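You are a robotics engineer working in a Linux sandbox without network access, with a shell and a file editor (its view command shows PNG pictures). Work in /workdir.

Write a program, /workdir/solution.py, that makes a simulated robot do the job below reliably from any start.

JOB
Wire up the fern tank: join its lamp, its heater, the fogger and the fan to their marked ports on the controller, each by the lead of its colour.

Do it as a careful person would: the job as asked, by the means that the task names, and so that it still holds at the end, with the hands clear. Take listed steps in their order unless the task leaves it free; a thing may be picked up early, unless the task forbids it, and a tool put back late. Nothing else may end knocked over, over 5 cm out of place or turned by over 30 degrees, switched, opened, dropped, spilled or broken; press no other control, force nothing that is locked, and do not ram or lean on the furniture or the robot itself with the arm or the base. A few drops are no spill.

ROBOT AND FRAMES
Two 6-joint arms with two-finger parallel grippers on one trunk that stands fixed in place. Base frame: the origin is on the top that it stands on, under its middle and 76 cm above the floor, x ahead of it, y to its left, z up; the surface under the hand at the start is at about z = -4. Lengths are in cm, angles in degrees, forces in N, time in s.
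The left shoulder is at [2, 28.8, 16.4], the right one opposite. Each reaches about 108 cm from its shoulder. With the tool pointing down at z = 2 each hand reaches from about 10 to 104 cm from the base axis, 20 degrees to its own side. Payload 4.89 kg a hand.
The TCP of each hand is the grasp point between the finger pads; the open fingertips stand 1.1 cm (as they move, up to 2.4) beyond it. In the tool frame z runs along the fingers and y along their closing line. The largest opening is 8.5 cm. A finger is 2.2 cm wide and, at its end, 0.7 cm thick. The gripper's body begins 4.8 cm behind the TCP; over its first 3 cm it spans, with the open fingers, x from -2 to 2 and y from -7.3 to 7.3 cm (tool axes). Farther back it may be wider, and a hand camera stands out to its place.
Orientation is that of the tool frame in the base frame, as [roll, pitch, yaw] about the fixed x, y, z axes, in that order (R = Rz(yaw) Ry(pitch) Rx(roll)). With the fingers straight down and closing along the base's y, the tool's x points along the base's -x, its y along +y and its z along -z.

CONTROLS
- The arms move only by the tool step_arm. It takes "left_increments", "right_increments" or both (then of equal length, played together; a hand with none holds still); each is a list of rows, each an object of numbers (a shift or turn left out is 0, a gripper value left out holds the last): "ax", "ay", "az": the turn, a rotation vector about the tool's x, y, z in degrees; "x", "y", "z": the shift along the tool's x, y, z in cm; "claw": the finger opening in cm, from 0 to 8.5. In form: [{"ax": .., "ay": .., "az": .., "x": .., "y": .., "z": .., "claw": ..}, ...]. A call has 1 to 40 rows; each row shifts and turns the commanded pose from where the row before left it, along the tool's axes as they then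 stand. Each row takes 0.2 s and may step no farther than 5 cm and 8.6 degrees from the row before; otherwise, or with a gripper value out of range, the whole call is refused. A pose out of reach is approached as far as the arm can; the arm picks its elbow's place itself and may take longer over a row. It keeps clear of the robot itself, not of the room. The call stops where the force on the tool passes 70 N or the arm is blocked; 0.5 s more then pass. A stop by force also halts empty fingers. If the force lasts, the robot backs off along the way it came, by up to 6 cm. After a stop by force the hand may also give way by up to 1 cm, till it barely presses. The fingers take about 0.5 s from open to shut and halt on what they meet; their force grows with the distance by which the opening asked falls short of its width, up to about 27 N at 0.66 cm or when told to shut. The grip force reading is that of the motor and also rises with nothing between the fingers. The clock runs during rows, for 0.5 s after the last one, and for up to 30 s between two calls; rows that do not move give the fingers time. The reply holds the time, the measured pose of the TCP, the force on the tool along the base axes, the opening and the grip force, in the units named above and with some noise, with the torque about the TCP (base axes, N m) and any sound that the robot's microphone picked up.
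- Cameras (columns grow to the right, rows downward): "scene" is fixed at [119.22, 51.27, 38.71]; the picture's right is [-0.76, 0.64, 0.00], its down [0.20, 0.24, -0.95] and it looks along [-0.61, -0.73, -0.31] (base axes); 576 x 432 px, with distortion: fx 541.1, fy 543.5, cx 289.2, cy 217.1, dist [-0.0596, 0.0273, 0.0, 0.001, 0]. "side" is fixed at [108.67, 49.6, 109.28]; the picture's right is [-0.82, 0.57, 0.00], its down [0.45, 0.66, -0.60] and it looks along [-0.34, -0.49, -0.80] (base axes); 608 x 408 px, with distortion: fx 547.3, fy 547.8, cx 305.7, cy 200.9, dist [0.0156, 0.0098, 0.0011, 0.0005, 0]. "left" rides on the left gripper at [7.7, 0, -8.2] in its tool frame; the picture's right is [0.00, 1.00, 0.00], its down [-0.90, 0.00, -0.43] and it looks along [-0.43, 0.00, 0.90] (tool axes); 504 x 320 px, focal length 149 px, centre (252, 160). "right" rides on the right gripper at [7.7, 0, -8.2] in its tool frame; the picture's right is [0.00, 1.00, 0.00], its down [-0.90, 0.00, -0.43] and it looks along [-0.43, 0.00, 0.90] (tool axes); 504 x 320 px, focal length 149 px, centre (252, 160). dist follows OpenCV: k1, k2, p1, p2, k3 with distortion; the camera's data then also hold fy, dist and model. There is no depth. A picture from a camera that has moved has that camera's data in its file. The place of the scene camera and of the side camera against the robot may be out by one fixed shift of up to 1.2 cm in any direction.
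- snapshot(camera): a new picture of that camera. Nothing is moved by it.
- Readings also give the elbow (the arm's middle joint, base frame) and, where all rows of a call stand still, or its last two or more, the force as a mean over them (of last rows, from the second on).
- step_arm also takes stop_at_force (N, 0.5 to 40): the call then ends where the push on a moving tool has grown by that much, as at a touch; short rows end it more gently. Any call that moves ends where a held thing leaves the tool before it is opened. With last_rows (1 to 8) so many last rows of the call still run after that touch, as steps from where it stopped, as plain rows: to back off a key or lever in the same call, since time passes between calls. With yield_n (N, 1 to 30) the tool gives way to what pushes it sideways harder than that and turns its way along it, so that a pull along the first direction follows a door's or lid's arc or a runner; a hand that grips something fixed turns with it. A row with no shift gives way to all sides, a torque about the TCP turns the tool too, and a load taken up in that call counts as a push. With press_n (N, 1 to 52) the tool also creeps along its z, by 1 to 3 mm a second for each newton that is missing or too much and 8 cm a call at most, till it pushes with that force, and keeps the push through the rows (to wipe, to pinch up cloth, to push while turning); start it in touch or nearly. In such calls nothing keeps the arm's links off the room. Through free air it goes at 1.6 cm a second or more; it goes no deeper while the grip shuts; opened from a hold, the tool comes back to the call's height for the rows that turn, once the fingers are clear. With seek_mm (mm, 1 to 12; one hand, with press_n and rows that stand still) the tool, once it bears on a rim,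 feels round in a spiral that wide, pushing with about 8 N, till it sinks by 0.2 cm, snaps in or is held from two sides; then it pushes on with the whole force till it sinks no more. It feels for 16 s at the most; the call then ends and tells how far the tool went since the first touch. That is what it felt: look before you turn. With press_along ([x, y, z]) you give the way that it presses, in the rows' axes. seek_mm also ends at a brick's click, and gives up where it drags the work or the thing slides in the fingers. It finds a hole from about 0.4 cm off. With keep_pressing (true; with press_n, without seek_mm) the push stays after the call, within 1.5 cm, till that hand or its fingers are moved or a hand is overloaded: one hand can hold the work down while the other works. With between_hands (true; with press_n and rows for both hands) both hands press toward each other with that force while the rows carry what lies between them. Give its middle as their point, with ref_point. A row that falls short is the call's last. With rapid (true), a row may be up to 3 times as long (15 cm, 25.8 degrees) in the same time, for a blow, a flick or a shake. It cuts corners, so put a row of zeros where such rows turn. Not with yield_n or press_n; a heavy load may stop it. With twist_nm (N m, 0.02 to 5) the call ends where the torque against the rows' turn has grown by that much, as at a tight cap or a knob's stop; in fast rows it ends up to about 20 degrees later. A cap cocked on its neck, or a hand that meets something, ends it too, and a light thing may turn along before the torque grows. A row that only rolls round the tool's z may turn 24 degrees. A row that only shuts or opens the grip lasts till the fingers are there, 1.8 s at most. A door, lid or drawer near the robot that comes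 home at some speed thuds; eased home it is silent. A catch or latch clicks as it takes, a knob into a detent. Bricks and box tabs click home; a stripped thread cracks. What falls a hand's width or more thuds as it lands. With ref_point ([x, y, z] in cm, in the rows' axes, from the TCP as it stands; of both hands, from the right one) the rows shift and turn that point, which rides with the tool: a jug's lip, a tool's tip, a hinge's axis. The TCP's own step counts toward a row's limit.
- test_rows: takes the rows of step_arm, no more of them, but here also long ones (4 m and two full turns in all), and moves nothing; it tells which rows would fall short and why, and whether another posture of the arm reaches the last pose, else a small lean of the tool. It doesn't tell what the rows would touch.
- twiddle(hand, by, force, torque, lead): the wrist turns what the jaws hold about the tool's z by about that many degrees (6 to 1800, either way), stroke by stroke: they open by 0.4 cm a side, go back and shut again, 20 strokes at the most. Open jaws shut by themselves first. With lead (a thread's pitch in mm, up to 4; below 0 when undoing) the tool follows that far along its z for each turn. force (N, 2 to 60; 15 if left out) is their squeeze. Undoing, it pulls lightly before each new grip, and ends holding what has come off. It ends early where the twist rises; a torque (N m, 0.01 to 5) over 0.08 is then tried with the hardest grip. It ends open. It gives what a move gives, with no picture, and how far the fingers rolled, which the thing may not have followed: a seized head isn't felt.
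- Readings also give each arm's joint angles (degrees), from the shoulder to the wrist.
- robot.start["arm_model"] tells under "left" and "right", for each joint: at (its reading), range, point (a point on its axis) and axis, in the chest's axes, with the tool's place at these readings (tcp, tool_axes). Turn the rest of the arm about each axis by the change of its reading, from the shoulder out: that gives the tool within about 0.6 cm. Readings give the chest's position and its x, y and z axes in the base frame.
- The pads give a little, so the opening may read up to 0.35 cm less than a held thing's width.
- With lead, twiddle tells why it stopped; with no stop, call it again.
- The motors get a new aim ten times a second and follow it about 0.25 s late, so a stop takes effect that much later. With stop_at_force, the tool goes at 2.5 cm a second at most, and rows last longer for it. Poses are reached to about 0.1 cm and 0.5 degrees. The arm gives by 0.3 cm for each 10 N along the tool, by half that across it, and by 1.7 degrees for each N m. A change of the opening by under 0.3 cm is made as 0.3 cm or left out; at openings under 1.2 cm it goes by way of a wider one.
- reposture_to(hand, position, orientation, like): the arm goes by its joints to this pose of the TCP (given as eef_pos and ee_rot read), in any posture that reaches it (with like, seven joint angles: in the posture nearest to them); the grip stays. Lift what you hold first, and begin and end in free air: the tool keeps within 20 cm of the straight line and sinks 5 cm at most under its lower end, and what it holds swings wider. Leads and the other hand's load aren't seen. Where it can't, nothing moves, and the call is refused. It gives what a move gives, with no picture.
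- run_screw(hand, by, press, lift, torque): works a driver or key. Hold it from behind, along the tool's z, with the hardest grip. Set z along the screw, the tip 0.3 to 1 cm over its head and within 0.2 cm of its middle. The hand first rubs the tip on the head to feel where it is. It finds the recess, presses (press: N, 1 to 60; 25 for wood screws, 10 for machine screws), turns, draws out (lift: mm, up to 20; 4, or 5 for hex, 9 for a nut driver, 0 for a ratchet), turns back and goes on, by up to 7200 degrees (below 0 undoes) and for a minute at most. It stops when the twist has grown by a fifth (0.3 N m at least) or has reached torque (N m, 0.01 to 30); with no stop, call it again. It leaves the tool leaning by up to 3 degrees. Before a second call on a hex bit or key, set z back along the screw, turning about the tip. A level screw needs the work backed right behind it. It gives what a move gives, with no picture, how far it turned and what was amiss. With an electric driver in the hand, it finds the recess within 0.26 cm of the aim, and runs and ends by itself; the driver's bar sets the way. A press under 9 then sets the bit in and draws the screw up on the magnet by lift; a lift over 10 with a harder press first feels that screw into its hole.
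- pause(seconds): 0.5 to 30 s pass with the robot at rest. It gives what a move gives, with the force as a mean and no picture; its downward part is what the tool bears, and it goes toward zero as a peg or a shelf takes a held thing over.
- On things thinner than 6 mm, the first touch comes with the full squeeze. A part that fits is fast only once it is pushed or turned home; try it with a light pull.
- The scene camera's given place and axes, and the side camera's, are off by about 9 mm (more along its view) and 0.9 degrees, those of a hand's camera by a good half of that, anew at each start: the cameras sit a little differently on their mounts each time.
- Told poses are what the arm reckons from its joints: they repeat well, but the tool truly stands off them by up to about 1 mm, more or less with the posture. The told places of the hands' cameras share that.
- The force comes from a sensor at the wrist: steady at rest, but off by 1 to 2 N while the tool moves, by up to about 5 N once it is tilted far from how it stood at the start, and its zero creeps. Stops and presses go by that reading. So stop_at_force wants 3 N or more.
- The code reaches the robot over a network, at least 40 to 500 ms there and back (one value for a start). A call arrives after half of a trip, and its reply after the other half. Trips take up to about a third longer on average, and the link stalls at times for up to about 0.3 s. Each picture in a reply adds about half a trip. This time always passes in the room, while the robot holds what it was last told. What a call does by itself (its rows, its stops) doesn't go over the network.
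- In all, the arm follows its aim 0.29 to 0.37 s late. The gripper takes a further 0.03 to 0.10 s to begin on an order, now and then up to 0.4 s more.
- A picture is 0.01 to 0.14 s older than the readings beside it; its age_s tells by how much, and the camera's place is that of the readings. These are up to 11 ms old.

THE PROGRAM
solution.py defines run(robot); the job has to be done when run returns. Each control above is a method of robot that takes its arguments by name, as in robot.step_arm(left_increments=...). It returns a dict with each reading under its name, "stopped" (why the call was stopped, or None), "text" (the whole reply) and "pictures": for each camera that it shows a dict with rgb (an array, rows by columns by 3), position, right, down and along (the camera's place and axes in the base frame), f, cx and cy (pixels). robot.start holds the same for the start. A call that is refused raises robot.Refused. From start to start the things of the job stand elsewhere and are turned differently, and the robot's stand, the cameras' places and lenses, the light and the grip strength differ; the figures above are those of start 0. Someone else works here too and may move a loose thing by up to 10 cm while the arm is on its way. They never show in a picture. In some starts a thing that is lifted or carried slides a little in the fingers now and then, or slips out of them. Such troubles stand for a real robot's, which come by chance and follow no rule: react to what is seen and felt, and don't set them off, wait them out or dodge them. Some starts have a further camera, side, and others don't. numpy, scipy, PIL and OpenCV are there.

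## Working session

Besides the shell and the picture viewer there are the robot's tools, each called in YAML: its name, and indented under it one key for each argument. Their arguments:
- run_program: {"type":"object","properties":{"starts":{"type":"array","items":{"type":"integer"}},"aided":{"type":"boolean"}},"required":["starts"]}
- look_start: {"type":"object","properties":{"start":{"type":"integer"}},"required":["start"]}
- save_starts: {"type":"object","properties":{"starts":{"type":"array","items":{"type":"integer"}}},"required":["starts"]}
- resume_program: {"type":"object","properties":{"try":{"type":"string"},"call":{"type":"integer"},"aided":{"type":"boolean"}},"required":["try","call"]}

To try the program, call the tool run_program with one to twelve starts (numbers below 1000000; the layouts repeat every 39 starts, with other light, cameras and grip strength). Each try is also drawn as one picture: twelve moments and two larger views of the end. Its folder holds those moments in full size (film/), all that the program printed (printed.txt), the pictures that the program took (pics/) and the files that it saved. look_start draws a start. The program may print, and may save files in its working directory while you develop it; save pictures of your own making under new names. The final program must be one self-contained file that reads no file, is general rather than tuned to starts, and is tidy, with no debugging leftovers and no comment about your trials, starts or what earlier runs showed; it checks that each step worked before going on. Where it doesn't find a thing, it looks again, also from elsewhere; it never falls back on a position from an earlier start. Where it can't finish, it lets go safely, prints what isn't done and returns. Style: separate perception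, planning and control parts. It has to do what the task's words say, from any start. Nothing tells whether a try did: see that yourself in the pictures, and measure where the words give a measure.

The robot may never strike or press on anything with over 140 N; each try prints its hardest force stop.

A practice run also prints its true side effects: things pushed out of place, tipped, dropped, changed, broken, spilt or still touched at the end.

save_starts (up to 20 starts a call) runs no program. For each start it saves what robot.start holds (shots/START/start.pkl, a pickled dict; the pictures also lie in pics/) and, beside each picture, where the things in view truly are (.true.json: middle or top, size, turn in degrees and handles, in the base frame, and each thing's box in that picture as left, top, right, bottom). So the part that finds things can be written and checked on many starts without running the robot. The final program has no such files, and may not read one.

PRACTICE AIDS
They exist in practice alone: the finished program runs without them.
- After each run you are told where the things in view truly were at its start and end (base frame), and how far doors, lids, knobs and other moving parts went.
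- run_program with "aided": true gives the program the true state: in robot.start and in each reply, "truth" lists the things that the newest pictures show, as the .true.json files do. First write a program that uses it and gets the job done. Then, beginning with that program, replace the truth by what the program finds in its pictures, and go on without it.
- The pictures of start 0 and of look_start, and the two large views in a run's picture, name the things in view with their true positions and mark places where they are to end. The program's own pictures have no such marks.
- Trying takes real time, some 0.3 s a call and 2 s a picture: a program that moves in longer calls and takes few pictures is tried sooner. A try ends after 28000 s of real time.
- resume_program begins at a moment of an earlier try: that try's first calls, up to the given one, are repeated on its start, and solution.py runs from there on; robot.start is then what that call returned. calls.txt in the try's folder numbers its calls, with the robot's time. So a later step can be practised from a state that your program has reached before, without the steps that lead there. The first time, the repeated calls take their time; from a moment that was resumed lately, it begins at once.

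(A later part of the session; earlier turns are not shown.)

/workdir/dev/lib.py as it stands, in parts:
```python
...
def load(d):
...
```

```bash
cd /workdir && cat src/b_perc.py
```

```text
# ---------------------------------------------------------------------------
# Perception
# ---------------------------------------------------------------------------

# The least colour index of a thin lead; wood is itself somewhat yellow and red.
LEAD_TINT = {"yellow": 0.42, "red": 0.42, "blue": 0.22, "green": 0.22}


@dataclass
class Plug:
    colour: str
    middle: np.ndarray
    heading: float
    score: float


@dataclass(eq=False)
class Socket:
    """A marked socket; the heading is the way in, the housing a box in its axes from the hole."""
    colour: str
    hole: np.ndarray
    heading: float
    name: str = ""
    device: str = ""
    housing: tuple = ()
    filled: bool = False


class Bench:
    """The board with its sockets, and the housings that the hands must keep clear of."""

    def __init__(self, labels):
        """`labels` holds the two sockets of each colour; the four closest together are the controller's."""
        def spread(choice):
            return np.ptp([socket.hole for socket in choice], axis=0).sum()

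        ports = min(itertools.product(*labels.values()), key=spread)
        self.ports = {socket.colour: socket for socket in ports}
        self.inlets = {socket.colour: socket for pair in labels.values() for socket in pair if socket not in ports}
        self.sockets = [*self.ports.values(), *self.inlets.values()]
        for colour, name in DEVICES.items():
            port, inlet = self.ports[colour], self.inlets[colour]
            port.name, port.device, port.housing = f"controller's {name} port", "controller", HOUSINGS["port"]
            inlet.name, inlet.device, inlet.housing = name, "tank" if name in TANK_PARTS else name, HOUSINGS[name]
        holes = np.array([socket.hole for socket in self.sockets])
        spans = (holes[:, None] - holes).reshape(-1, 3)
        spans = spans[spans[:, 0] > 10]
        self.heading = np.degrees(np.median(np.arctan2(spans[:, 1], spans[:, 0])))
        self.origin = np.mean([socket.hole for socket in ports], 0) * [1, 1, 0]
        for socket in self.sockets:
            socket.heading = self.heading - 90

    def move_device(self, socket, hole, heading):
        """Give a socket a new place; the other sockets of its device go along."""
        pivot, swing = socket.hole, heading - socket.heading
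        for other in self.sockets:
            if other.device == socket.device:
                other.hole, other.heading = hole + level(swing) @ (other.hole - pivot), other.heading + swing

    def local(self, points):
        """Along the row of devices, out from their fronts and up, from the controller's middle."""
        return (points - self.origin) @ level(self.heading)

    def place(self, along, out, height):
        return self.origin + level(self.heading) @ [along, out, height]

    def in_front(self, points):
        """Whether the points lie out in front of the row of housings."""
        return (self.local(points)[..., 1] > 0) & (self.distance(points) > 0.3)

    def floor(self, points):
        flat = self.local(points)[..., :2]
        return np.where(((flat > BOARD_OUTLINE[0]) & (flat < BOARD_OUTLINE[1])).all(-1), BOARD_Z, TABLE_Z)

    def ground(self, centre, reach, pitch, height):
        """A square grid of points round a place, at a height above the floor."""
        x, y = np.meshgrid(*(np.arange(c - reach, c + reach, pitch) for c in centre[:2]))
        return np.dstack([x, y, self.floor(np.dstack([x, y, 0 * x])) + height])

    def distance(self, points):
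        """From each point to the nearest housing."""
        distances = []
        for socket in self.sockets:
            local = (points - socket.hole) @ level(socket.heading)
            beyond = np.maximum(socket.housing[0] - local, local - socket.housing[1])
            distances.append(np.linalg.norm(np.maximum(beyond, 0), axis=-1) + np.minimum(beyond.max(-1), 0))
        return np.min(distances, 0)


class View:
    """One picture of a hand camera, with the camera's corrected place."""

    def __init__(self, picture, tool, mount, opening):
        self.rgb = np.asarray(picture["rgb"], np.float32)[..., :3]
        self.focal = np.array([picture["f"], picture.get("fy", picture["f"])])
        self.centre = np.array([picture["cx"], picture["cy"]])
        self.tool, self.opening = tool, opening
        self.remount(mount)
        self.covered = np.zeros(self.rgb.shape[:2], np.float32)
        self.cover([tool.points(corners) for corners in finger_parts(opening)])
        self.indices = {}

    def remount(self, mount):
        camera = self.tool.carrying(mount)
        self.position, self.axes = camera.position, camera.axes

    def project(self, points):
        local = (np.asarray(points) - self.position) @ self.axes
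        return local[..., :2] / np.maximum(local[..., 2:], 0.1) * self.focal + self.centre

    def shows(self, points):
        """Whether the points lie in the picture and clear of the fingers."""
        u, v = np.moveaxis(self.project(points), -1, 0)
        height, width = self.rgb.shape[:2]
        inside = (u > 8) & (u < width - 8) & (v > 8) & (v < height - 8)
        return inside & (sample(self.covered, np.stack([u, v], -1)) < 0.5)

    def cover(self, parts):
        """Mark what the hand's own parts, each given by its corners, hide."""
        for corners in parts:
            hull = cv2.convexHull(np.round(self.project(corners)).astype(np.int32))
            cv2.fillConvexPoly(self.covered, hull, 1.0)
        self.covered = cv2.dilate(self.covered, np.ones((7, 7), np.uint8))

    def ray(self, pixel):
        direction = self.axes @ np.append((np.asarray(pixel) - self.centre) / self.focal, 1.0)
        return direction / np.linalg.norm(direction)

    def index(self, colour):
        """How strongly each pixel shows the colour; independent of the light's strength."""
        if colour not in self.indices:
            r, g, b = cv2.split(cv2.GaussianBlur(self.rgb, (0, 0), 0.6))
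            value = np.maximum(np.maximum(r, g), b) + 8
            if colour == "dark":
                self.indices[colour] = -value / np.median(value)
            else:
                self.indices[colour] = {
                    "yellow": 1.6 * (np.minimum(r, g) - b) - 0.22 * value,
                    "red": r - g - np.abs(g - b) + 0.08 * value,
                    "green": 1.5 * (g - np.maximum(r, b)) + 0.05 * value,
                    "blue": 1.3 * (b - (r + g) / 2) + 0.1 * value,
                }[colour] / value
        return self.indices[colour]


def sample(image, pixels):
    pixels = np.asarray(pixels)
    values = ndimage.map_coordinates(image, pixels.reshape(-1, 2).T[::-1], order=1, mode="nearest")
    return values.reshape(pixels.shape[:-1])


def climb(score, start, steps):
    """The parameters near `start` with the highest score."""
    start, steps = np.asarray(start, float), np.asarray(steps, float)
    simplex = np.vstack([np.zeros(len(start)), np.eye(len(start))])
    found = minimize(lambda k: -score(start + k * steps), simplex[0], method="Nelder-Mead",
                     options={"initial_simplex": simplex, "xatol": 0.02, "fatol": 1e-4})
    return start + found.x * steps


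def pad_edges(opening):
    """Points on the free edges of both finger pads: pairs along each edge, and a point inside."""
    tip, half = fingertip_reach(opening) - PAD_BEVEL, PAD_HALF_WIDTH
    first, second, inside = [], [], []
    for side in (-1, 1):
        inner, outer = side * opening / 2, side * (opening / 2 + PAD_THICKNESS)
        for a, b, count in (([half, inner, tip], [half, outer, tip], 8),
                            ([half, inner, tip], [-half, inner, tip], 8),
                            ([-half, inner, tip], [-half, inner, tip - 3.0], 8),
                            ([half, outer, tip], [half, outer, tip - 1.0], 4)):
            points = np.linspace(a, b, count + 4)
            first.append(points[2:-2])
            second.append(points[3:-1])
            inside.append(np.tile([0.3, (inner + outer) / 2, tip - 1.0], (count, 1)))
    return np.array([np.vstack(part) for part in (first, second, inside)])


def calibrate_mount(views):
    """The camera's true pose on the hand, from the outline of the fingers, and how well that fits."""
    edges = [view.tool.points(pad_edges(view.opening)) for view in views]

    def mount(change):
        return Pose(CAMERA_PLACE + CAMERA_AXES @ change[:3], CAMERA_AXES @ turn([0.0, 0.0, change[3]]))

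    def contrast(change, gap):
        scores = []
        for view, points in zip(views, edges):
            view.remount(mount(change))
            first, second, inside = view.project(points)
            normals = (second - first)[:, ::-1] * [1, -1]
            normals *= (np.sign(np.sum(normals * (first - inside), 1)) / np.linalg.norm(normals, axis=1))[:, None]
            inner, outer = sample(view.index("dark"), [first - gap * normals, first + gap * normals])
            scores.append(np.tanh(1.5 * (inner - outer)).mean())
        return np.mean(scores)

    across = np.arange(-1.6, 1.61, 0.2)
    grid = itertools.product(across, across, np.arange(-2.4, 2.41, 0.3), [0.0])
    change = np.array(max(grid, key=lambda c: contrast(np.array(c), 2.5)))
    for gap in (2.0, 1.0):
        change = climb(lambda c: contrast(c, gap), change, [0.05 * gap] * 3 + [0.3 * gap])
    return mount(change), contrast(change, 2.0)


def label_points(margin):
    """Points just inside and just outside a label's edge, from its hole; x points into the hole."""
    def rim(beyond):
        sides = [[0, side * (LABEL_HALF_WIDTH + beyond), height]
                 for height in (-0.8, -0.3, 0.2, 0.7) for side in (-1, 1)]
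        return sides + [[0, across, -LABEL_BELOW - beyond] for across in (-1.1, -0.4, 0.4, 1.1)]

    inside = rim(-margin) + [[0, across, 0.7] for across in (-0.6, 0.6)]
    outside = rim(margin) + [[0, across, LABEL_ABOVE + margin] for across in (-0.9, 0.9)]
    return np.array(inside), np.array(outside)


def label_score(views, colour, holes, heading, margin):
    """How well a label with its hole at each of `holes` fits the pictures that show that place."""
    inside, outside = (holes[..., None, :] + points @ level(heading).T for points in label_points(margin))
    total, count = 0.0, 0.0
    for view in views:
        image = np.clip(view.index(colour), 0.25, 0.75)
        seen = view.shows(holes)
        step = sample(image, view.project(inside)) - sample(image, view.project(outside))
        total, count = total + seen * 2 * step.mean(-1), count + seen
    return total / np.maximum(count, min(len(views), 2))


def find_labels(views, colour, low, high, headings, most):
    """The best labels of a colour within a box, as (hole, heading)."""
    grid = np.stack(np.meshgrid(*(np.arange(a, b + 0.1, 0.9) for a, b in zip(low, high))), -1).reshape(-1, 3)
    coloured = sum(view.shows(grid) * (sample(view.index(colour), view.project(grid - 0.8 * UP)) > 0.4)
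                   for view in views)
    grid = grid[coloured >= min(len(views), 2)]
    scores = np.array([label_score(views, colour, grid, heading, 0.6) for heading in headings])
    found = []
    while len(found) < most and scores.size and scores.max() > 0.4:
        k, i = np.unravel_index(scores.argmax(), scores.shape)
        hole = climb(lambda p: label_score(views, colour, p, headings[k], 0.4), grid[i], [0.4] * 3)
        if label_score(views, colour, hole, headings[k], 0.5) > 0.55:
            found.append((hole, headings[k]))
        scores[:, np.linalg.norm(grid - grid[i], axis=1) < 6] = 0
    return found


def find_bench(views):
    """The bench, if the pictures show two labels of each colour."""
    labels = {colour: [Socket(colour, *label) for label in find_labels(views, colour, *LABEL_REGION, [-90], 2)]
              for colour in DEVICES}
    return Bench(labels) if all(len(pair) == 2 for pair in labels.values()) else None


def find_hole(view, colour, guess, heading, reach):
    """The ray through the dark hole on a label, looked for within `reach` of the guess."""
    pitch = 0.04
    span = np.arange(-reach - 1.0, reach + 1.01, pitch)
    across, height = np.meshgrid(span, span)
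    points = guess + np.dstack([0 * across, across, height]) @ level(heading).T
    chroma = np.clip(view.index(colour), 0, None) * view.rgb.max(2)
    pixels = view.project(points)
    patch = cv2.GaussianBlur(sample(chroma, pixels), (0, 0), 0.17 / pitch)
    tint = cv2.GaussianBlur(sample(view.index(colour), pixels), (0, 0), 0.1 / pitch)
    around = [np.round(0.72 / pitch * np.array([np.cos(a), np.sin(a)])).astype(int)
              for a in np.radians(np.arange(0, 360, 45))]
    ring = np.array([np.roll(patch, shift, (0, 1)) for shift in around])
    on_label = np.min([np.roll(tint, shift, (0, 1)) for shift in around], 0) > 0.38
    depth = (1 - patch / (ring.mean(0) + 1)) * on_label * (np.hypot(across, height) < reach)
    depth *= ring.min(0) > 0.6 * ring.mean(0)
    best = np.unravel_index(depth.argmax(), depth.shape)
    if depth[best] < 0.25 or patch[best] > ndimage.minimum_filter(patch, 7)[best] + 0.03 * ring.mean(0)[best]:
        return None
    weight = np.clip(depth - 0.6 * depth[best], 0, None) * (np.linalg.norm(points - points[best], axis=2) < 0.5)
    return view.ray(view.project(np.tensordot(weight, points, 2) / weight.sum()))


def meet(rays, guess, doubt):
    """The point nearest to all rays (origin, direction); `doubt` is how far off the guess may be."""
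    normal, target = np.eye(3) / doubt ** 2, guess / doubt ** 2
    for origin, direction in rays:
        across = (np.eye(3) - np.outer(direction, direction)) / (0.005 * np.linalg.norm(guess - origin)) ** 2
        normal, target = normal + across, target + across @ origin
    return np.linalg.solve(normal, target)


def outline(view, corners, count=36):
    """Evenly spread points on the outline of a convex body, and the outward normals there."""
    hull = cv2.convexHull(view.project(corners).astype(np.float32))[:, 0].astype(float)
    edges = np.roll(hull, -1, 0) - hull
    lengths = np.linalg.norm(edges, axis=1) + 1e-6
    ends = np.cumsum(lengths)
    along = (np.arange(count) + 0.5) / count * ends[-1]
    k = np.searchsorted(ends, along)
    tangents = edges[k] / lengths[k, None]
    return hull[k] + tangents * (along - ends[k] + lengths[k])[:, None], tangents[:, ::-1] * [1, -1]


def plug_score(views, colour, middle, axes, margin):
    """How well a plug's body, x toward its tip, fits the pictures."""
    half = np.array([PLUG_LENGTH, PLUG_WIDTH - 0.1, PLUG_WIDTH - 0.1]) / 2
    corners = middle + box_corners(-half, half) @ axes.T
    scores = []
    for view in views:
        points, normals = outline(view, corners)
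        gap = max(0.8, margin * view.focal[0] / np.linalg.norm(middle - view.position))
        inner, outer = sample(view.index(colour), [points - gap * normals, points + gap * normals])
        scores.append(np.mean(np.tanh(2 * (inner - outer)) * np.clip(inner / 0.4, 0, 1)))
    return np.mean(scores)


def cable_score(views, colour, middle, axes):
    """How surely a cable leaves the plug's rear end."""
    behind = np.arange(0.6, 4.0, 0.3)[:, None]
    aside = np.linspace(-1, 1, 15) * (0.1 + 0.35 * behind)
    points = middle + np.dstack([0 * aside - PLUG_LENGTH / 2 - behind, aside, 0 * aside - 0.1 * behind]) @ axes.T
    return np.mean([np.clip(sample(view.index(colour), view.project(points)).max(1), 0.2, 0.6) for view in views])


def fit_plug(views, colour, guess):
    """Fit a plug that lies level at the height of the guess."""
    def pose(p):
        return np.append(p[:2], guess[2]), level(p[2])

    def score(p, margin):
        return plug_score(views, colour, *pose(p), margin)

    best = max((np.append(guess[:2] + shift * level(heading)[:2, 0], heading)
                for heading in range(0, 180, 15) for shift in (-0.6, 0.0, 0.6)), key=lambda p: score(p, 0.3))
    for margin in (0.3, 0.12):
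        best = climb(lambda p: score(p, margin), best, [margin, margin, 20 * margin])
    best = max((best, best + [0, 0, 180]), key=lambda p: cable_score(views, colour, *pose(p)))
    return Plug(colour, pose(best)[0], wrap(best[2]), score(best, 0.25))


def find_plugs(views, colour, bench, centre, reach):
    """The loose plugs of a colour within `reach` of a place, best first."""
    pitch = 0.15
    ground = bench.ground(centre, reach, pitch, PLUG_WIDTH / 2)
    seen = np.array([view.shows(ground) for view in views])
    tint = np.array([sample(view.index(colour), view.project(ground)) > 0.4 for view in views])
    solid = (tint | ~seen).all(0) & seen.any(0) & bench.in_front(ground)
    thickness = ndimage.gaussian_filter(ndimage.distance_transform_edt(solid) * pitch, 2)
    peaks = (thickness > 0.34) & (thickness < 1.3) & (thickness == ndimage.maximum_filter(thickness, 21))
    fits = [fit_plug([view for view in views if view.shows(guess)], colour, guess) for guess in ground[peaks][:16]]
    found = []
    for plug in sorted(fits, key=lambda fit: -fit.score):
        if plug.score > 0.45 and all(np.linalg.norm(plug.middle - other.middle) > 2.5 for other in found):
            found.append(plug)
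    return found


def blend_fits(close, earlier):
    """A picture from behind tells a plug's place along its axis poorly; an earlier fit that agrees helps."""
    axes = level(close.heading)
    along, across, _ = (earlier.middle - close.middle) @ axes
    if abs(along) < 1.6 and abs(across) < 0.8 and abs(wrap(close.heading - earlier.heading)) < 25:
        close.middle = close.middle + 0.85 * along * axes[:, 0]
    return close


def lead_marks(views, colour, points):
    """For each picture, whether it shows a lead of the colour at each of the points."""
    return np.array([sample(ndimage.maximum_filter(view.index(colour), 3), view.project(points)) > LEAD_TINT[colour]
                     for view in views])


def find_litter(views, colour, bench, centre, reach):
    """Places on the ground, within `reach` of a place, that leads of the other colours cover."""
    ground = bench.ground(centre, reach, 0.25, CABLE_WIDTH / 2)
    seen = np.array([view.shows(ground) for view in views])
    marks = np.array([lead_marks(views, other, ground) for other in DEVICES if other != colour])
    return ground[(marks | ~seen).all(1).any(0) & seen.any(0) & bench.in_front(ground)]


def find_cable(views, plug, bench):
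    """Places where a plug's own cable lies on the ground, clear of other leads, with its heading; nearest first."""
    pitch = 0.2
    ground = bench.ground(plug.middle, 18, pitch, CABLE_WIDTH / 2)
    distances = np.linalg.norm(ground - plug.middle, axis=2)
    marks = lead_marks(views, plug.colour, ground)
    pieces = ndimage.label(marks[0] | (distances < 1.5), np.ones((3, 3)))[0]
    cable = pieces == pieces.flat[distances.argmin()]
    others = np.any([lead_marks(views, other, ground) for other in DEVICES if other != plug.colour], (0, 1))
    free = cable & marks.all(0) & (ndimage.distance_transform_edt(~others) * pitch > 1.8)
    found = []
    for distance in range(4, 17, 2):
        stretch = ground[free & (np.abs(distances - distance) < 1)]
        if len(stretch) > 12:
            spread, axes = np.linalg.eigh(np.cov(stretch[:, :2].T))
            if spread[0] < 0.1 < spread[1]:
                found.append((stretch.mean(0), np.degrees(np.arctan2(axes[1, 1], axes[0, 1]))))
    return found


def sign_of_slide(views, colour, held):
    """How much better the held plug fits the pictures well off its supposed place in the fingers than near it."""
    def score(view, shift, pitch):
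        plug = view.tool.carrying(held)
        across = np.cross(plug.position - view.position, plug.axes[:, 1])
        middle = plug.position + shift * across / np.linalg.norm(across)
        return plug_score([view], colour, middle, plug.axes @ turn([0, pitch, 0]), 0.12)

    shifts = np.arange(-1.4, 1.41, 0.07)
    scores = np.array([np.mean([score(view, shift, pitch) for view in views for pitch in (-4, 4)]) for shift in shifts])
    return scores.max() - scores[np.abs(shifts) < 0.33].max()


def sight_hole(view, socket, reach):
    """The ray through a socket's hole, if the picture shows it from near by and from the front."""
    sight = socket.hole - view.position
    distance = np.linalg.norm(sight)
    if view.shows(socket.hole) and distance < 32 and sight @ level(socket.heading)[:, 0] > 0.45 * distance:
        return find_hole(view, socket.colour, socket.hole, socket.heading, reach)
    return None


def measure_hole(views, socket, sightings=2):
    """Where a socket's hole is, if enough of the pictures show it; else None."""
    rays = [(view.position, sight_hole(view, socket, 1.5)) for view in views]
    rays = [ray for ray in rays if ray[1] is not None]
    return meet(rays, socket.hole, 0.75) if len(rays) >= sightings else None


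def measure_heading(views, socket, noise):
    """The way into a socket, from the direction of its label's lower edge; a change within `noise` is ignored."""
    headings = socket.heading + np.arange(-30, 30.1, 0.5)
    across, height = np.meshgrid(np.linspace(-1.4, 1.4, 15), np.arange(-0.5, 0.51, 0.04) - LABEL_BELOW)
    edge = np.dstack([0 * across, across, height])
    points = np.array([socket.hole + edge @ level(heading).T for heading in headings])
    scores = 0 * headings
    for view in views:
        tint = sample(view.index(socket.colour), view.project(points)) * view.shows(points).all(1, keepdims=True)
        scores += (tint[:, 5:] - tint[:, :-5]).mean(2).max(1)
    best = headings[scores.argmax()]
    return best if abs(best - socket.heading) > noise else socket.heading


def find_socket_again(views, socket, bench):
    """Look round a socket's last known place for its label, in case the device has been moved."""
    reach = np.array([12.0, 12.0, 0.0])
    twin = next(other for other in bench.sockets if other.colour == socket.colour and other is not socket)
    headings = bench.heading - 90 + np.arange(-45, 46, 15)
    for label in find_labels(views, socket.colour, socket.hole - reach, socket.hole + reach, headings, 2):
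        found = Socket(socket.colour, *label)
        if np.linalg.norm(found.hole - twin.hole) > 3:
            hole = measure_hole(views, found)
            found.hole = found.hole if hole is None else hole
            bench.move_device(socket, found.hole, measure_heading(views, found, 0))
            return


def refine_mount(mount, views, sockets):
    """Adjust the camera's pose about the fingertips, and the holes, until the rays through each hole meet."""
    sights = [(view, k, sight_hole(view, socket, 1.5)) for view in views for k, socket in enumerate(sockets)]
    sights = [(view, k, view.project(view.position + ray)) for view, k, ray in sights if ray is not None]
    pivot = np.array([0.0, 0.0, fingertip_reach(PLUG_WIDTH)])
    holes = np.array([socket.hole for socket in sockets])
    doubts = np.array([0.1, 0.1, 0.15] + [0.8] * 3 + [1.0] * holes.size)

    def moved(change):
        swing = mount.axes @ turn(change[3:6]) @ mount.axes.T
        return Pose(pivot + swing @ (mount.position - pivot) + mount.axes @ change[:3], swing @ mount.axes)

    def errors(change):
        places = holes + change[6:].reshape(-1, 3)
        for view in views:
            view.remount(moved(change))
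        misses = [(view.project(places[k]) - pixel) / 0.3 for view, k, pixel in sights]
        return np.concatenate([*misses, change / doubts])

    change = least_squares(errors, 0 * doubts, loss="soft_l1").x
    for socket, shift in zip(sockets, change[6:].reshape(-1, 3)):
        socket.hole = socket.hole + shift
    return moved(change)
```

```bash
cd /workdir && cp -r src old/src_041 && dev/mk && tail -3 solution.py
```

```text
        print('end',spy.t,'s',len(spy.log),'calls; filled',spy.job.bench and sum(s.filled for s in spy.job.bench.sockets))
        open('notes.txt','w').write('\n'.join(S['notes'])+'\n')
        pickle.dump((spy.log,S),open('log.pkl','wb'))
```

run_program:
  starts: [28,67,106,4,15,33]
  aided: true

```text
start 28: the program ran to its end; ended at 504 s after 268 calls; force stops 0; side effects: none; picture: runs/042_start28/film.png
truly, at the start (base frame, cm): blue lead middle [62.3, -16.6, -2.7]; blue barrel plug middle [88.3, -17.9, -2.3], turned 78.0 degrees; blue barrel plug middle [36.2, -15.4, -2.3], turned -81.0 degrees; yellow lead middle [66.5, -13.4, -2.7]; yellow barrel plug middle [92.5, -14.7, -2.3], turned 81.0 degrees; yellow barrel plug middle [40.4, -12.2, -2.3], turned -81.0 degrees; green lead middle [62.6, -9.8, -2.7]; green barrel plug middle [88.7, -11.1, -2.3], turned 85.0 degrees; green barrel plug middle [36.6, -8.6, -2.3], turned -84.0 degrees; red lead middle [66.8, -6.6, -2.7]; red barrel plug middle [92.8, -7.9, -2.3], turned 83.0 degrees; red barrel plug middle [40.7, -5.4, -2.3], turned -78.0 degrees; fogger middle [43.9, -25.0, 6.0], turned 177.0 degrees; airing fan middle [31.4, -24.4, 3.9], turned 177.0 degrees; climate set board middle [64.2, -17.9, -1.2], turned 177.0 degrees; controller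 middle [71.8, -26.3, 0.5], turned 177.0 degrees
truly, at the end (base frame, cm): blue lead middle [59.8, -7.6, -1.6]; blue barrel plug middle [74.4, -20.0, 0.4], turned 177.0 degrees; blue barrel plug middle [44.2, -18.6, 0.0], turned 176.0 degrees; yellow lead middle [86.3, -8.5, 2.8]; yellow barrel plug middle [89.1, -20.7, 13.4], turned -6.0 degrees; yellow barrel plug middle [78.9, -20.2, 0.4], turned 49.0 degrees; green lead middle [48.9, -8.2, -1.8]; green barrel plug middle [65.4, -19.6, 0.4], turned -146.0 degrees; green barrel plug middle [31.7, -18.0, 0.0], turned -106.0 degrees; red lead middle [78.8, -7.3, -1.9]; red barrel plug middle [89.1, -20.7, -0.4], turned -7.0 degrees; red barrel plug middle [69.9, -19.8, 0.4], turned 103.0 degrees; fern tank middle [94.3, -27.4, 6.5], turned 177.0 degrees; dial middle [120.0, -41.0, 16.8], turned to 0.0 degrees (shut 0.0, open 355.0); kitchen timer middle [120.0, -41.0, 13.7], turned -180.0 degrees; yellow t-shirt middle [87.9, -46.0, -0.8], its own corners (two of the hem, then the upper outer ends) [[87.5, -38.1, -3.9], [88.3, -45.3, -3.9], [78.1, -50.9, -3.9], [95.6, -40.5, -3.9]], the middle of its top edge [85.7, -54.4, -3.5], 20% lying open
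truly, parts that move: dial turns from 0 (shut) to 355 (open) degrees: 0 at the start, 0 to 0 on the way, 0 at the end
Taking the yellow lead again: the plug needs a better grasp.
All four leads are plugged in at both ends.
end 504.0 s 268 calls; filled 8

start 67: the program ran to its end; ended at 526 s after 268 calls; force stops 0; side effects: none; picture: runs/042_start67/film.png
truly, at the start (base frame, cm): blue lead middle [62.3, -16.6, -2.7]; blue barrel plug middle [88.3, -17.9, -2.3], turned 78.0 degrees; blue barrel plug middle [36.2, -15.4, -2.3], turned -81.0 degrees; yellow lead middle [66.5, -13.4, -2.7]; yellow barrel plug middle [92.5, -14.7, -2.3], turned 81.0 degrees; yellow barrel plug middle [40.4, -12.2, -2.3], turned -81.0 degrees; green lead middle [62.6, -9.8, -2.7]; green barrel plug middle [88.7, -11.1, -2.3], turned 85.0 degrees; green barrel plug middle [36.6, -8.6, -2.3], turned -84.0 degrees; red lead middle [66.8, -6.6, -2.7]; red barrel plug middle [92.8, -7.9, -2.3], turned 83.0 degrees; red barrel plug middle [40.7, -5.4, -2.3], turned -78.0 degrees; fogger middle [43.9, -25.0, 6.0], turned 177.0 degrees; airing fan middle [31.4, -24.4, 3.9], turned 177.0 degrees; climate set board middle [64.2, -17.9, -1.2], turned 177.0 degrees; controller middle [71.8, -26.3, 0.5], turned 177.0 degrees
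truly, at the end (base frame, cm): blue lead middle [59.8, -7.6, -1.5]; blue barrel plug middle [74.4, -20.0, 0.4], turned 177.0 degrees; blue barrel plug middle [44.3, -18.6, 0.0], turned 176.0 degrees; yellow lead middle [86.4, -8.4, 2.9]; yellow barrel plug middle [89.1, -20.7, 13.4], turned -4.0 degrees; yellow barrel plug middle [78.9, -20.2, 0.4], turned 65.0 degrees; green lead middle [49.7, -8.0, -1.7]; green barrel plug middle [65.4, -19.6, 0.4], turned -129.0 degrees; green barrel plug middle [31.7, -18.0, 0.0], turned -86.0 degrees; red lead middle [78.8, -7.3, -1.8]; red barrel plug middle [89.1, -20.7, -0.4], turned -5.0 degrees; red barrel plug middle [69.9, -19.8, 0.4], turned 36.0 degrees; fern tank middle [94.3, -27.4, 6.5], turned 177.0 degrees; dial middle [120.0, -41.0, 16.8], turned to 0.0 degrees (shut 0.0, open 355.0); kitchen timer middle [120.0, -41.0, 13.7], turned -180.0 degrees; yellow t-shirt middle [87.9, -46.0, -0.8], its own corners (two of the hem, then the upper outer ends) [[87.5, -38.1, -3.9], [88.3, -45.3, -3.9], [78.1, -50.9, -3.9], [95.6, -40.5, -3.9]], the middle of its top edge [85.7, -54.4, -3.5], 20% lying open
truly, parts that move: kitchen scale tare button slides from 0 (shut) to 2 (open) mm: -0 at the start, -0 to -0 on the way, -0 at the end; dial turns from 0 (shut) to 355 (open) degrees: 0 at the start, 0 to 0 on the way, 0 at the end
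Taking the yellow lead again: the plug needs a better grasp.
All four leads are plugged in at both ends.
end 525.9 s 268 calls; filled 8

start 106: the program ran to its end; ended at 506 s after 288 calls; force stops 0; side effects: none; picture: runs/042_start106/film.png
truly, at the start (base frame, cm): blue lead middle [62.3, -16.6, -2.7]; blue barrel plug middle [88.3, -17.9, -2.3], turned 78.0 degrees; blue barrel plug middle [36.2, -15.4, -2.3], turned -81.0 degrees; yellow lead middle [66.5, -13.4, -2.7]; yellow barrel plug middle [92.5, -14.7, -2.3], turned 81.0 degrees; yellow barrel plug middle [40.4, -12.2, -2.3], turned -81.0 degrees; green lead middle [62.6, -9.8, -2.7]; green barrel plug middle [88.7, -11.1, -2.3], turned 85.0 degrees; green barrel plug middle [36.6, -8.6, -2.3], turned -84.0 degrees; red lead middle [66.8, -6.6, -2.7]; red barrel plug middle [92.8, -7.9, -2.3], turned 83.0 degrees; red barrel plug middle [40.7, -5.4, -2.3], turned -78.0 degrees; fogger middle [43.9, -25.0, 6.0], turned 177.0 degrees; airing fan middle [31.4, -24.4, 3.9], turned 177.0 degrees; climate set board middle [64.2, -17.9, -1.2], turned 177.0 degrees; controller middle [71.8, -26.3, 0.5], turned 177.0 degrees
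truly, at the end (base frame, cm): blue lead middle [57.8, -8.4, -1.4]; blue barrel plug middle [74.4, -20.0, 0.4], turned 177.0 degrees; blue barrel plug middle [44.2, -18.6, 0.0], turned 177.0 degrees; yellow lead middle [86.3, -8.5, 2.8]; yellow barrel plug middle [89.1, -20.7, 13.4], turned -4.0 degrees; yellow barrel plug middle [78.9, -20.3, 0.4], turned 103.0 degrees; green lead middle [49.9, -8.2, -1.6]; green barrel plug middle [65.4, -19.6, 0.4], turned -100.0 degrees; green barrel plug middle [31.7, -18.0, 0.0], turned 12.0 degrees; red lead middle [79.8, -7.2, -1.8]; red barrel plug middle [89.1, -20.7, -0.4], turned -5.0 degrees; red barrel plug middle [69.9, -19.8, 0.4], turned 22.0 degrees; fern tank middle [94.3, -27.4, 6.5], turned 177.0 degrees; dial middle [120.0, -41.0, 16.8], turned to 0.0 degrees (shut 0.0, open 355.0); kitchen timer middle [120.0, -41.0, 13.7], turned -180.0 degrees; yellow t-shirt middle [87.9, -46.0, -0.8], its own corners (two of the hem, then the upper outer ends) [[87.5, -38.1, -3.9], [88.3, -45.3, -3.9], [78.1, -50.9, -3.9], [95.6, -40.5, -3.9]], the middle of its top edge [85.7, -54.4, -3.5], 20% lying open
truly, parts that move: kitchen scale tare button slides from 0 (shut) to 2 (open) mm: -0 at the start, -0 to -0 on the way, -0 at the end; dial turns from 0 (shut) to 355 (open) degrees: 0 at the start, 0 to 0 on the way, 0 at the end
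Taking the yellow lead again: the plug needs a better grasp.
 ! #141 insert  row 13  
 ! #142 insert snap  
 ! #232 pick  row 6 ( 
Taking the blue lead again: the plug needs a better grasp.
All four leads are plugged in at both ends.
end 505.6 s 288 calls; filled 8

start 4: the program ran to its end; ended at 465 s after 272 calls; force stops 0; side effects: none; picture: runs/042_start4/film.png
truly, at the start (base frame, cm): blue lead middle [65.8, -17.6, -2.7]; blue barrel plug middle [91.9, -17.7, -2.3], turned 6.0 degrees; blue barrel plug middle [39.7, -17.4, -2.3], turned -57.0 degrees; yellow lead middle [69.9, -14.1, -2.7]; yellow barrel plug middle [95.9, -14.3, -2.3], turned 57.0 degrees; yellow barrel plug middle [43.7, -14.1, -2.3], turned -44.0 degrees; green lead middle [65.8, -10.7, -2.7]; green barrel plug middle [91.9, -10.9, -2.3], turned 77.0 degrees; green barrel plug middle [39.8, -10.6, -2.3], turned 13.0 degrees; red lead middle [69.8, -7.4, -2.7]; red barrel plug middle [95.9, -7.5, -2.3], turned 81.0 degrees; red barrel plug middle [43.8, -7.3, -2.3], turned 23.0 degrees; fogger middle [48.0, -26.1, 6.0], turned 177.0 degrees; airing fan middle [35.3, -26.6, 3.9], turned 180.0 degrees; climate set board middle [67.8, -18.8, -1.2], turned 180.0 degrees; controller middle [75.8, -26.8, 0.5], turned 180.0 degrees
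truly, at the end (base frame, cm): blue lead middle [63.1, -8.5, -1.6]; blue barrel plug middle [78.1, -20.4, 0.4], turned 180.0 degrees; blue barrel plug middle [48.2, -20.1, 0.0], turned 179.0 degrees; yellow lead middle [89.5, -7.7, 3.9]; yellow barrel plug middle [92.8, -20.4, 13.4], turned -2.0 degrees; yellow barrel plug middle [82.6, -20.4, 0.4], turned 180.0 degrees; green lead middle [52.3, -9.6, -1.7]; green barrel plug middle [69.1, -20.4, 0.4], turned -169.0 degrees; green barrel plug middle [35.3, -20.3, 0.0], turned -57.0 degrees; red lead middle [81.3, -7.6, -1.8]; red barrel plug middle [92.8, -20.4, -0.4], turned -1.0 degrees; red barrel plug middle [73.6, -20.4, 0.4], turned 148.0 degrees; fern tank middle [98.3, -26.9, 6.5], turned 180.0 degrees; dial middle [125.0, -41.0, 16.8], turned to 0.0 degrees (shut 0.0, open 355.0); kitchen timer middle [125.0, -41.0, 13.7], turned -180.0 degrees; yellow t-shirt middle [92.9, -46.0, -0.8], its own corners (two of the hem, then the upper outer ends) [[92.5, -38.1, -3.9], [93.3, -45.3, -3.9], [83.1, -50.9, -3.9], [100.6, -40.5, -3.9]], the middle of its top edge [90.7, -54.4, -3.5], 20% lying open
truly, parts that move: dial turns from 0 (shut) to 355 (open) degrees: 0 at the start, 0 to 0 on the way, 0 at the end
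Taking the yellow lead again: the plug needs a better grasp.
All four leads are plugged in at both ends.
end 464.5 s 272 calls; filled 8

start 15: the program ran to its end; ended at 510 s after 268 calls; force stops 0; side effects: none; picture: runs/042_start15/film.png
truly, at the start (base frame, cm): blue lead middle [61.4, -17.0, -2.7]; blue barrel plug middle [87.5, -18.3, -2.3], turned 77.0 degrees; blue barrel plug middle [35.4, -15.7, -2.3], turned -82.0 degrees; yellow lead middle [65.6, -13.8, -2.7]; yellow barrel plug middle [91.6, -15.1, -2.3], turned 81.0 degrees; yellow barrel plug middle [39.5, -12.5, -2.3], turned -81.0 degrees; green lead middle [61.7, -10.2, -2.7]; green barrel plug middle [87.8, -11.5, -2.3], turned 85.0 degrees; green barrel plug middle [35.7, -8.9, -2.3], turned -84.0 degrees; red lead middle [65.9, -7.0, -2.7]; red barrel plug middle [92.0, -8.4, -2.3], turned 83.0 degrees; red barrel plug middle [39.9, -5.7, -2.3], turned -78.0 degrees; fogger middle [43.0, -25.3, 6.0], turned 177.0 degrees; airing fan middle [30.5, -24.7, 3.9], turned 177.0 degrees; climate set board middle [63.3, -18.3, -1.2], turned 177.0 degrees; controller middle [70.9, -26.7, 0.5], turned 177.0 degrees
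truly, at the end (base frame, cm): blue lead middle [58.8, -8.0, -1.6]; blue barrel plug middle [73.4, -20.5, 0.3], turned 177.0 degrees; blue barrel plug middle [43.3, -19.0, 0.0], turned 177.0 degrees; yellow lead middle [85.3, -8.9, 2.8]; yellow barrel plug middle [88.2, -21.1, 13.3], turned -9.0 degrees; yellow barrel plug middle [77.9, -20.7, 0.4], turned 31.0 degrees; green lead middle [48.4, -8.4, -1.7]; green barrel plug middle [64.5, -20.0, 0.4], turned -88.0 degrees; green barrel plug middle [30.8, -18.3, 0.0], turned -31.0 degrees; red lead middle [77.9, -7.7, -1.8]; red barrel plug middle [88.2, -21.1, -0.4], turned -9.0 degrees; red barrel plug middle [69.0, -20.2, 0.4], turned 60.0 degrees; fern tank middle [93.4, -27.9, 6.5], turned 177.0 degrees; dial middle [120.0, -41.0, 16.8], turned to 0.0 degrees (shut 0.0, open 355.0); kitchen timer middle [120.0, -41.0, 13.7], turned -180.0 degrees; yellow t-shirt middle [88.0, -46.0, -0.8], its own corners (two of the hem, then the upper outer ends) [[87.5, -38.1, -3.9], [88.3, -45.3, -3.9], [78.1, -50.9, -3.9], [95.6, -40.5, -3.9]], the middle of its top edge [85.7, -54.3, -3.5], 20% lying open
truly, parts that move: dial turns from 0 (shut) to 355 (open) degrees: 0 at the start, 0 to 0 on the way, 0 at the end
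Taking the yellow lead again: the plug needs a better grasp.
All four leads are plugged in at both ends.
end 509.6 s 268 calls; filled 8

start 33: the program ran to its end; ended at 460 s after 246 calls; force stops 0; side effects: none; picture: runs/042_start33/film.png
truly, at the start (base frame, cm): blue lead middle [65.5, -18.0, -2.7]; blue barrel plug middle [91.6, -18.0, -2.3], turned 43.0 degrees; blue barrel plug middle [39.4, -18.0, -2.3], turned -64.0 degrees; yellow lead middle [69.5, -14.5, -2.7]; yellow barrel plug middle [95.6, -14.6, -2.3], turned 62.0 degrees; yellow barrel plug middle [43.4, -14.6, -2.3], turned -57.0 degrees; green lead middle [65.5, -11.2, -2.7]; green barrel plug middle [91.6, -11.2, -2.3], turned 73.0 degrees; green barrel plug middle [39.4, -11.2, -2.3], turned -42.0 degrees; red lead middle [69.5, -7.8, -2.7]; red barrel plug middle [95.6, -7.8, -2.3], turned 80.0 degrees; red barrel plug middle [43.4, -7.8, -2.3], turned -22.0 degrees; fogger middle [47.7, -26.9, 6.0], turned 178.0 degrees; airing fan middle [35.0, -27.2, 3.9], turned -180.0 degrees; climate set board middle [67.5, -19.2, -1.2], turned -180.0 degrees; controller middle [75.5, -27.2, 0.5], turned -180.0 degrees
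truly, at the end (base frame, cm): blue lead middle [62.8, -8.9, -1.6]; blue barrel plug middle [77.8, -20.8, 0.4], turned 180.0 degrees; blue barrel plug middle [47.9, -20.7, 0.0], turned 178.0 degrees; yellow lead middle [89.1, -8.6, 3.0]; yellow barrel plug middle [92.5, -20.8, 13.4], turned -2.0 degrees; yellow barrel plug middle [82.3, -20.8, 0.4], turned 177.0 degrees; green lead middle [52.3, -10.0, -1.7]; green barrel plug middle [68.8, -20.8, 0.4], turned -166.0 degrees; green barrel plug middle [35.0, -20.8, 0.0], turned -48.0 degrees; red lead middle [81.5, -7.9, -1.8]; red barrel plug middle [92.5, -20.8, -0.4], turned -2.0 degrees; red barrel plug middle [73.3, -20.8, 0.4], turned 55.0 degrees; fern tank middle [98.0, -27.2, 6.5], turned 180.0 degrees; dial middle [125.0, -41.0, 16.8], turned to 0.0 degrees (shut 0.0, open 355.0); kitchen timer middle [125.0, -41.0, 13.7], turned -180.0 degrees; yellow t-shirt middle [92.9, -46.0, -0.8], its own corners (two of the hem, then the upper outer ends) [[92.5, -38.1, -3.9], [93.3, -45.3, -3.9], [83.1, -50.9, -3.9], [100.6, -40.5, -3.9]], the middle of its top edge [90.7, -54.4, -3.5], 20% lying open
truly, parts that move: dial turns from 0 (shut) to 355 (open) degrees: 0 at the start, 0 to 0 on the way, 0 at the end
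All four leads are plugged in at both ends.
end 459.7 s 246 calls; filled 8
```

```bash
cd /workdir && for d in runs/042_*; do echo == $d; grep -h "ODD\|SLID\| in " $d/notes.txt | tr '\n' ';' | sed "s/controller's/c/g"; echo; done; cat > dev/pushes.py <<'E'
import sys,glob,pickle,numpy as np
for d in sorted(glob.glob('/workdir/runs/'+sys.argv[1]+'*')):
    L,S=pickle.load(open(d+'/log.pkl','rb'));out=[]
    for i,(n,k,o,tag) in enumerate(L,1):
        if n=='step_arm' and tag=='insert' and k.get('stop_at_force')==18:
            h='left' if 'left_increments' in k else 'right'
            out.append(f"{h[0]}{o[h+'_contact_force'][1]:.0f}/{o[h+'_contact_force'][2]:.0f}{'s' if 'snap' in str(o.get('heard')) else '-'}{(o['stopped'] or '')[15:17].strip()}/{len(k[h+'_increments'])}")
    print(d[-12:],' '.join(out))
E
python dev/pushes.py 042; python dev/pushes.py 037
```

```text
== runs/042_start106
#63 115s in heater ('-1.3,-0.1,-0.1', 90);#83 150s in lamp ('-1.6,-0.1,0.0', 90);#124 225s in c lamp port ('-1.3,-0.0,0.1', 89);#145 261s in c heater port ('-1.3,-0.0,0.1', 89);#184 328s in c fan port ('-1.3,-0.0,0.1', 90);#223 397s in c fogger port ('-1.3,-0.0,0.1', 91);#260 459s in fogger ('-1.2,0.0,0.1', 90);#279 489s in fan ('-1.2,-0.0,0.1', 90);
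== runs/042_start15
#63 123s in heater ('-1.4,-0.1,-0.0', 90);#83 162s in lamp ('-1.5,-0.0,-0.1', 92);#124 243s in c lamp port ('-1.2,0.2,-0.0', 89);#143 279s in c heater port ('-1.3,0.2,-0.0', 91);#182 351s in c fan port ('-1.3,0.2,-0.0', 90);#221 426s in c fogger port ('-1.3,0.2,-0.2', 93);#240 459s in fogger ('-1.3,0.2,-0.0', 90);#259 492s in fan ('-1.3,0.1,0.0', 90);
== runs/042_start28
#63 121s in heater ('-1.3,-0.1,-0.0', 89);#83 159s in lamp ('-1.6,-0.0,0.1', 90);#124 239s in c lamp port ('-1.4,0.0,-0.0', 90);#143 274s in c heater port ('-1.3,0.0,-0.0', 90);#182 348s in c fan port ('-1.4,0.0,-0.0', 89);SLID #196 lay_down -0.0,-0.0,0.0,1.9;#221 421s in c fogger port ('-1.4,0.0,0.0', 89);#240 454s in fogger ('-1.3,0.1,-0.0', 91);#259 486s in fan ('-1.2,0.1,-0.0', 89);
== runs/042_start33
#59 112s in heater ('-1.3,-0.1,-0.0', 89);#79 149s in lamp ('-1.5,-0.1,0.0', 89);#102 198s in c lamp port ('-1.5,0.1,0.1', 90);#121 233s in c heater port ('-1.5,0.0,0.2', 90);#160 305s in c fan port ('-1.4,0.1,0.1', 90);#199 376s in c fogger port ('-1.4,0.0,0.1', 90);#218 409s in fogger ('-1.2,0.0,0.1', 91);#237 442s in fan ('-1.3,0.0,0.1', 89);
== runs/042_start4
#59 105s in heater ('-1.3,-0.0,0.1', 90);#79 141s in lamp ('-1.3,0.0,0.0', 90);#124 218s in c lamp port ('-1.4,0.1,0.1', 90);#143 250s in c heater port ('-1.3,0.1,0.1', 90);#182 317s in c fan port ('-1.4,0.1,0.1', 90);SLID #200 lay_down 0.1,-0.1,0.0,2.3;#225 388s in c fogger port ('-1.4,0.1,0.1', 90);#244 418s in fogger ('-1.0,0.1,0.1', 90);#263 448s in fan ('-1.3,0.1,0.1', 90);
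== runs/042_start67
#63 127s in heater ('-1.4,-0.0,0.1', 90);#83 166s in lamp ('-1.4,-0.1,0.1', 90);#124 248s in c lamp port ('-1.3,-0.0,0.1', 90);#143 285s in c heater port ('-1.3,-0.1,0.1', 90);#182 361s in c fan port ('-1.3,-0.2,0.1', 90);#221 438s in c fogger port ('-1.3,-0.1,0.1', 90);#240 472s in fogger ('-1.3,-0.0,0.2', 89);#259 507s in fan ('-1.2,-0.1,0.1', 90);
042_start106 r2/-2s17/18 r5/-3s16/18 l1/-0s15/17 l-2/-2-13/18 l2/1s15/17 l3/0s15/17 l2/0s16/18 l2/1s15/17
/042_start15 r4/-2s15/18 r8/-2s16/18 l2/0s17/18 l1/-0s16/17 l1/-2s15/18 l-0/0s15/18 l2/0s15/17 l-0/1s15/18
/042_start28 r1/0s17/18 r3/-2s17/18 l1/-2s16/17 l1/-4s15/17 l2/-1s15/18 l1/-2s15/17 l2/-1s15/17 l1/-1s15/18
/042_start33 r1/-1s17/18 r3/-0s18/18 l1/-1s15/18 l2/-0s13/17 l1/0s15/18 l2/-0s14/18 l0/-1s15/18 l2/-0s14/18
s/042_start4 r2/-1s17/18 r4/-2s18/18 l2/-0s15/17 l3/0s15/17 l4/0s14/18 l3/0s15/18 l3/1s15/17 l4/-0s14/18
/042_start67 r2/1s16/18 r6/-1s17/18 l2/-1s14/17 l3/-1s15/18 l2/-0s15/17 l3/-1s15/18 l2/-2s14/18 l3/-0s14/18
s/037_start0 r2/-1s15/18 r5/-2s16/18 l2/-1s15/17 l1/-1s16/17 l2/-3s15/18 l2/-0s15/18 l2/0s15/18 l2/-1s14/18
/037_start10 r1/-1s15/17 r3/-1s17/18 l0/0s16/17 l1/-1s15/17 l1/-2s15/17 l-0/-0s15/18 l-2/-1-13/17 l0/-1s15/17
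/037_start12 r1/-0s16/18 r5/-2s16/17 l2/-1s16/17 l2/-1s16/18 l2/-0s15/18 l2/-3s15/18 l2/-3s15/18 l2/-2s16/18
s/037_start2 r-1/0s15/17 r2/-2s15/18 l2/-2s15/17 l2/-1s14/18 l3/-2s14/18 l3/-2s15/17 l4/-2s15/18 l3/-2s14/18
s/037_start6 r2/-1s17/17 r6/-1s17/17 l2/-0s15/17 l2/-1s14/17 l3/-1s15/18 l3/-2s15/17 l3/-2s14/18 l2/-1s15/18
s/037_start9 r2/-1s17/18 r5/-2s17/17 l2/-2s14/18 l2/-2s13/17 l2/-1s15/18 l2/-2s14/17 l1/-2s16/17 l2/-1s13/17
```

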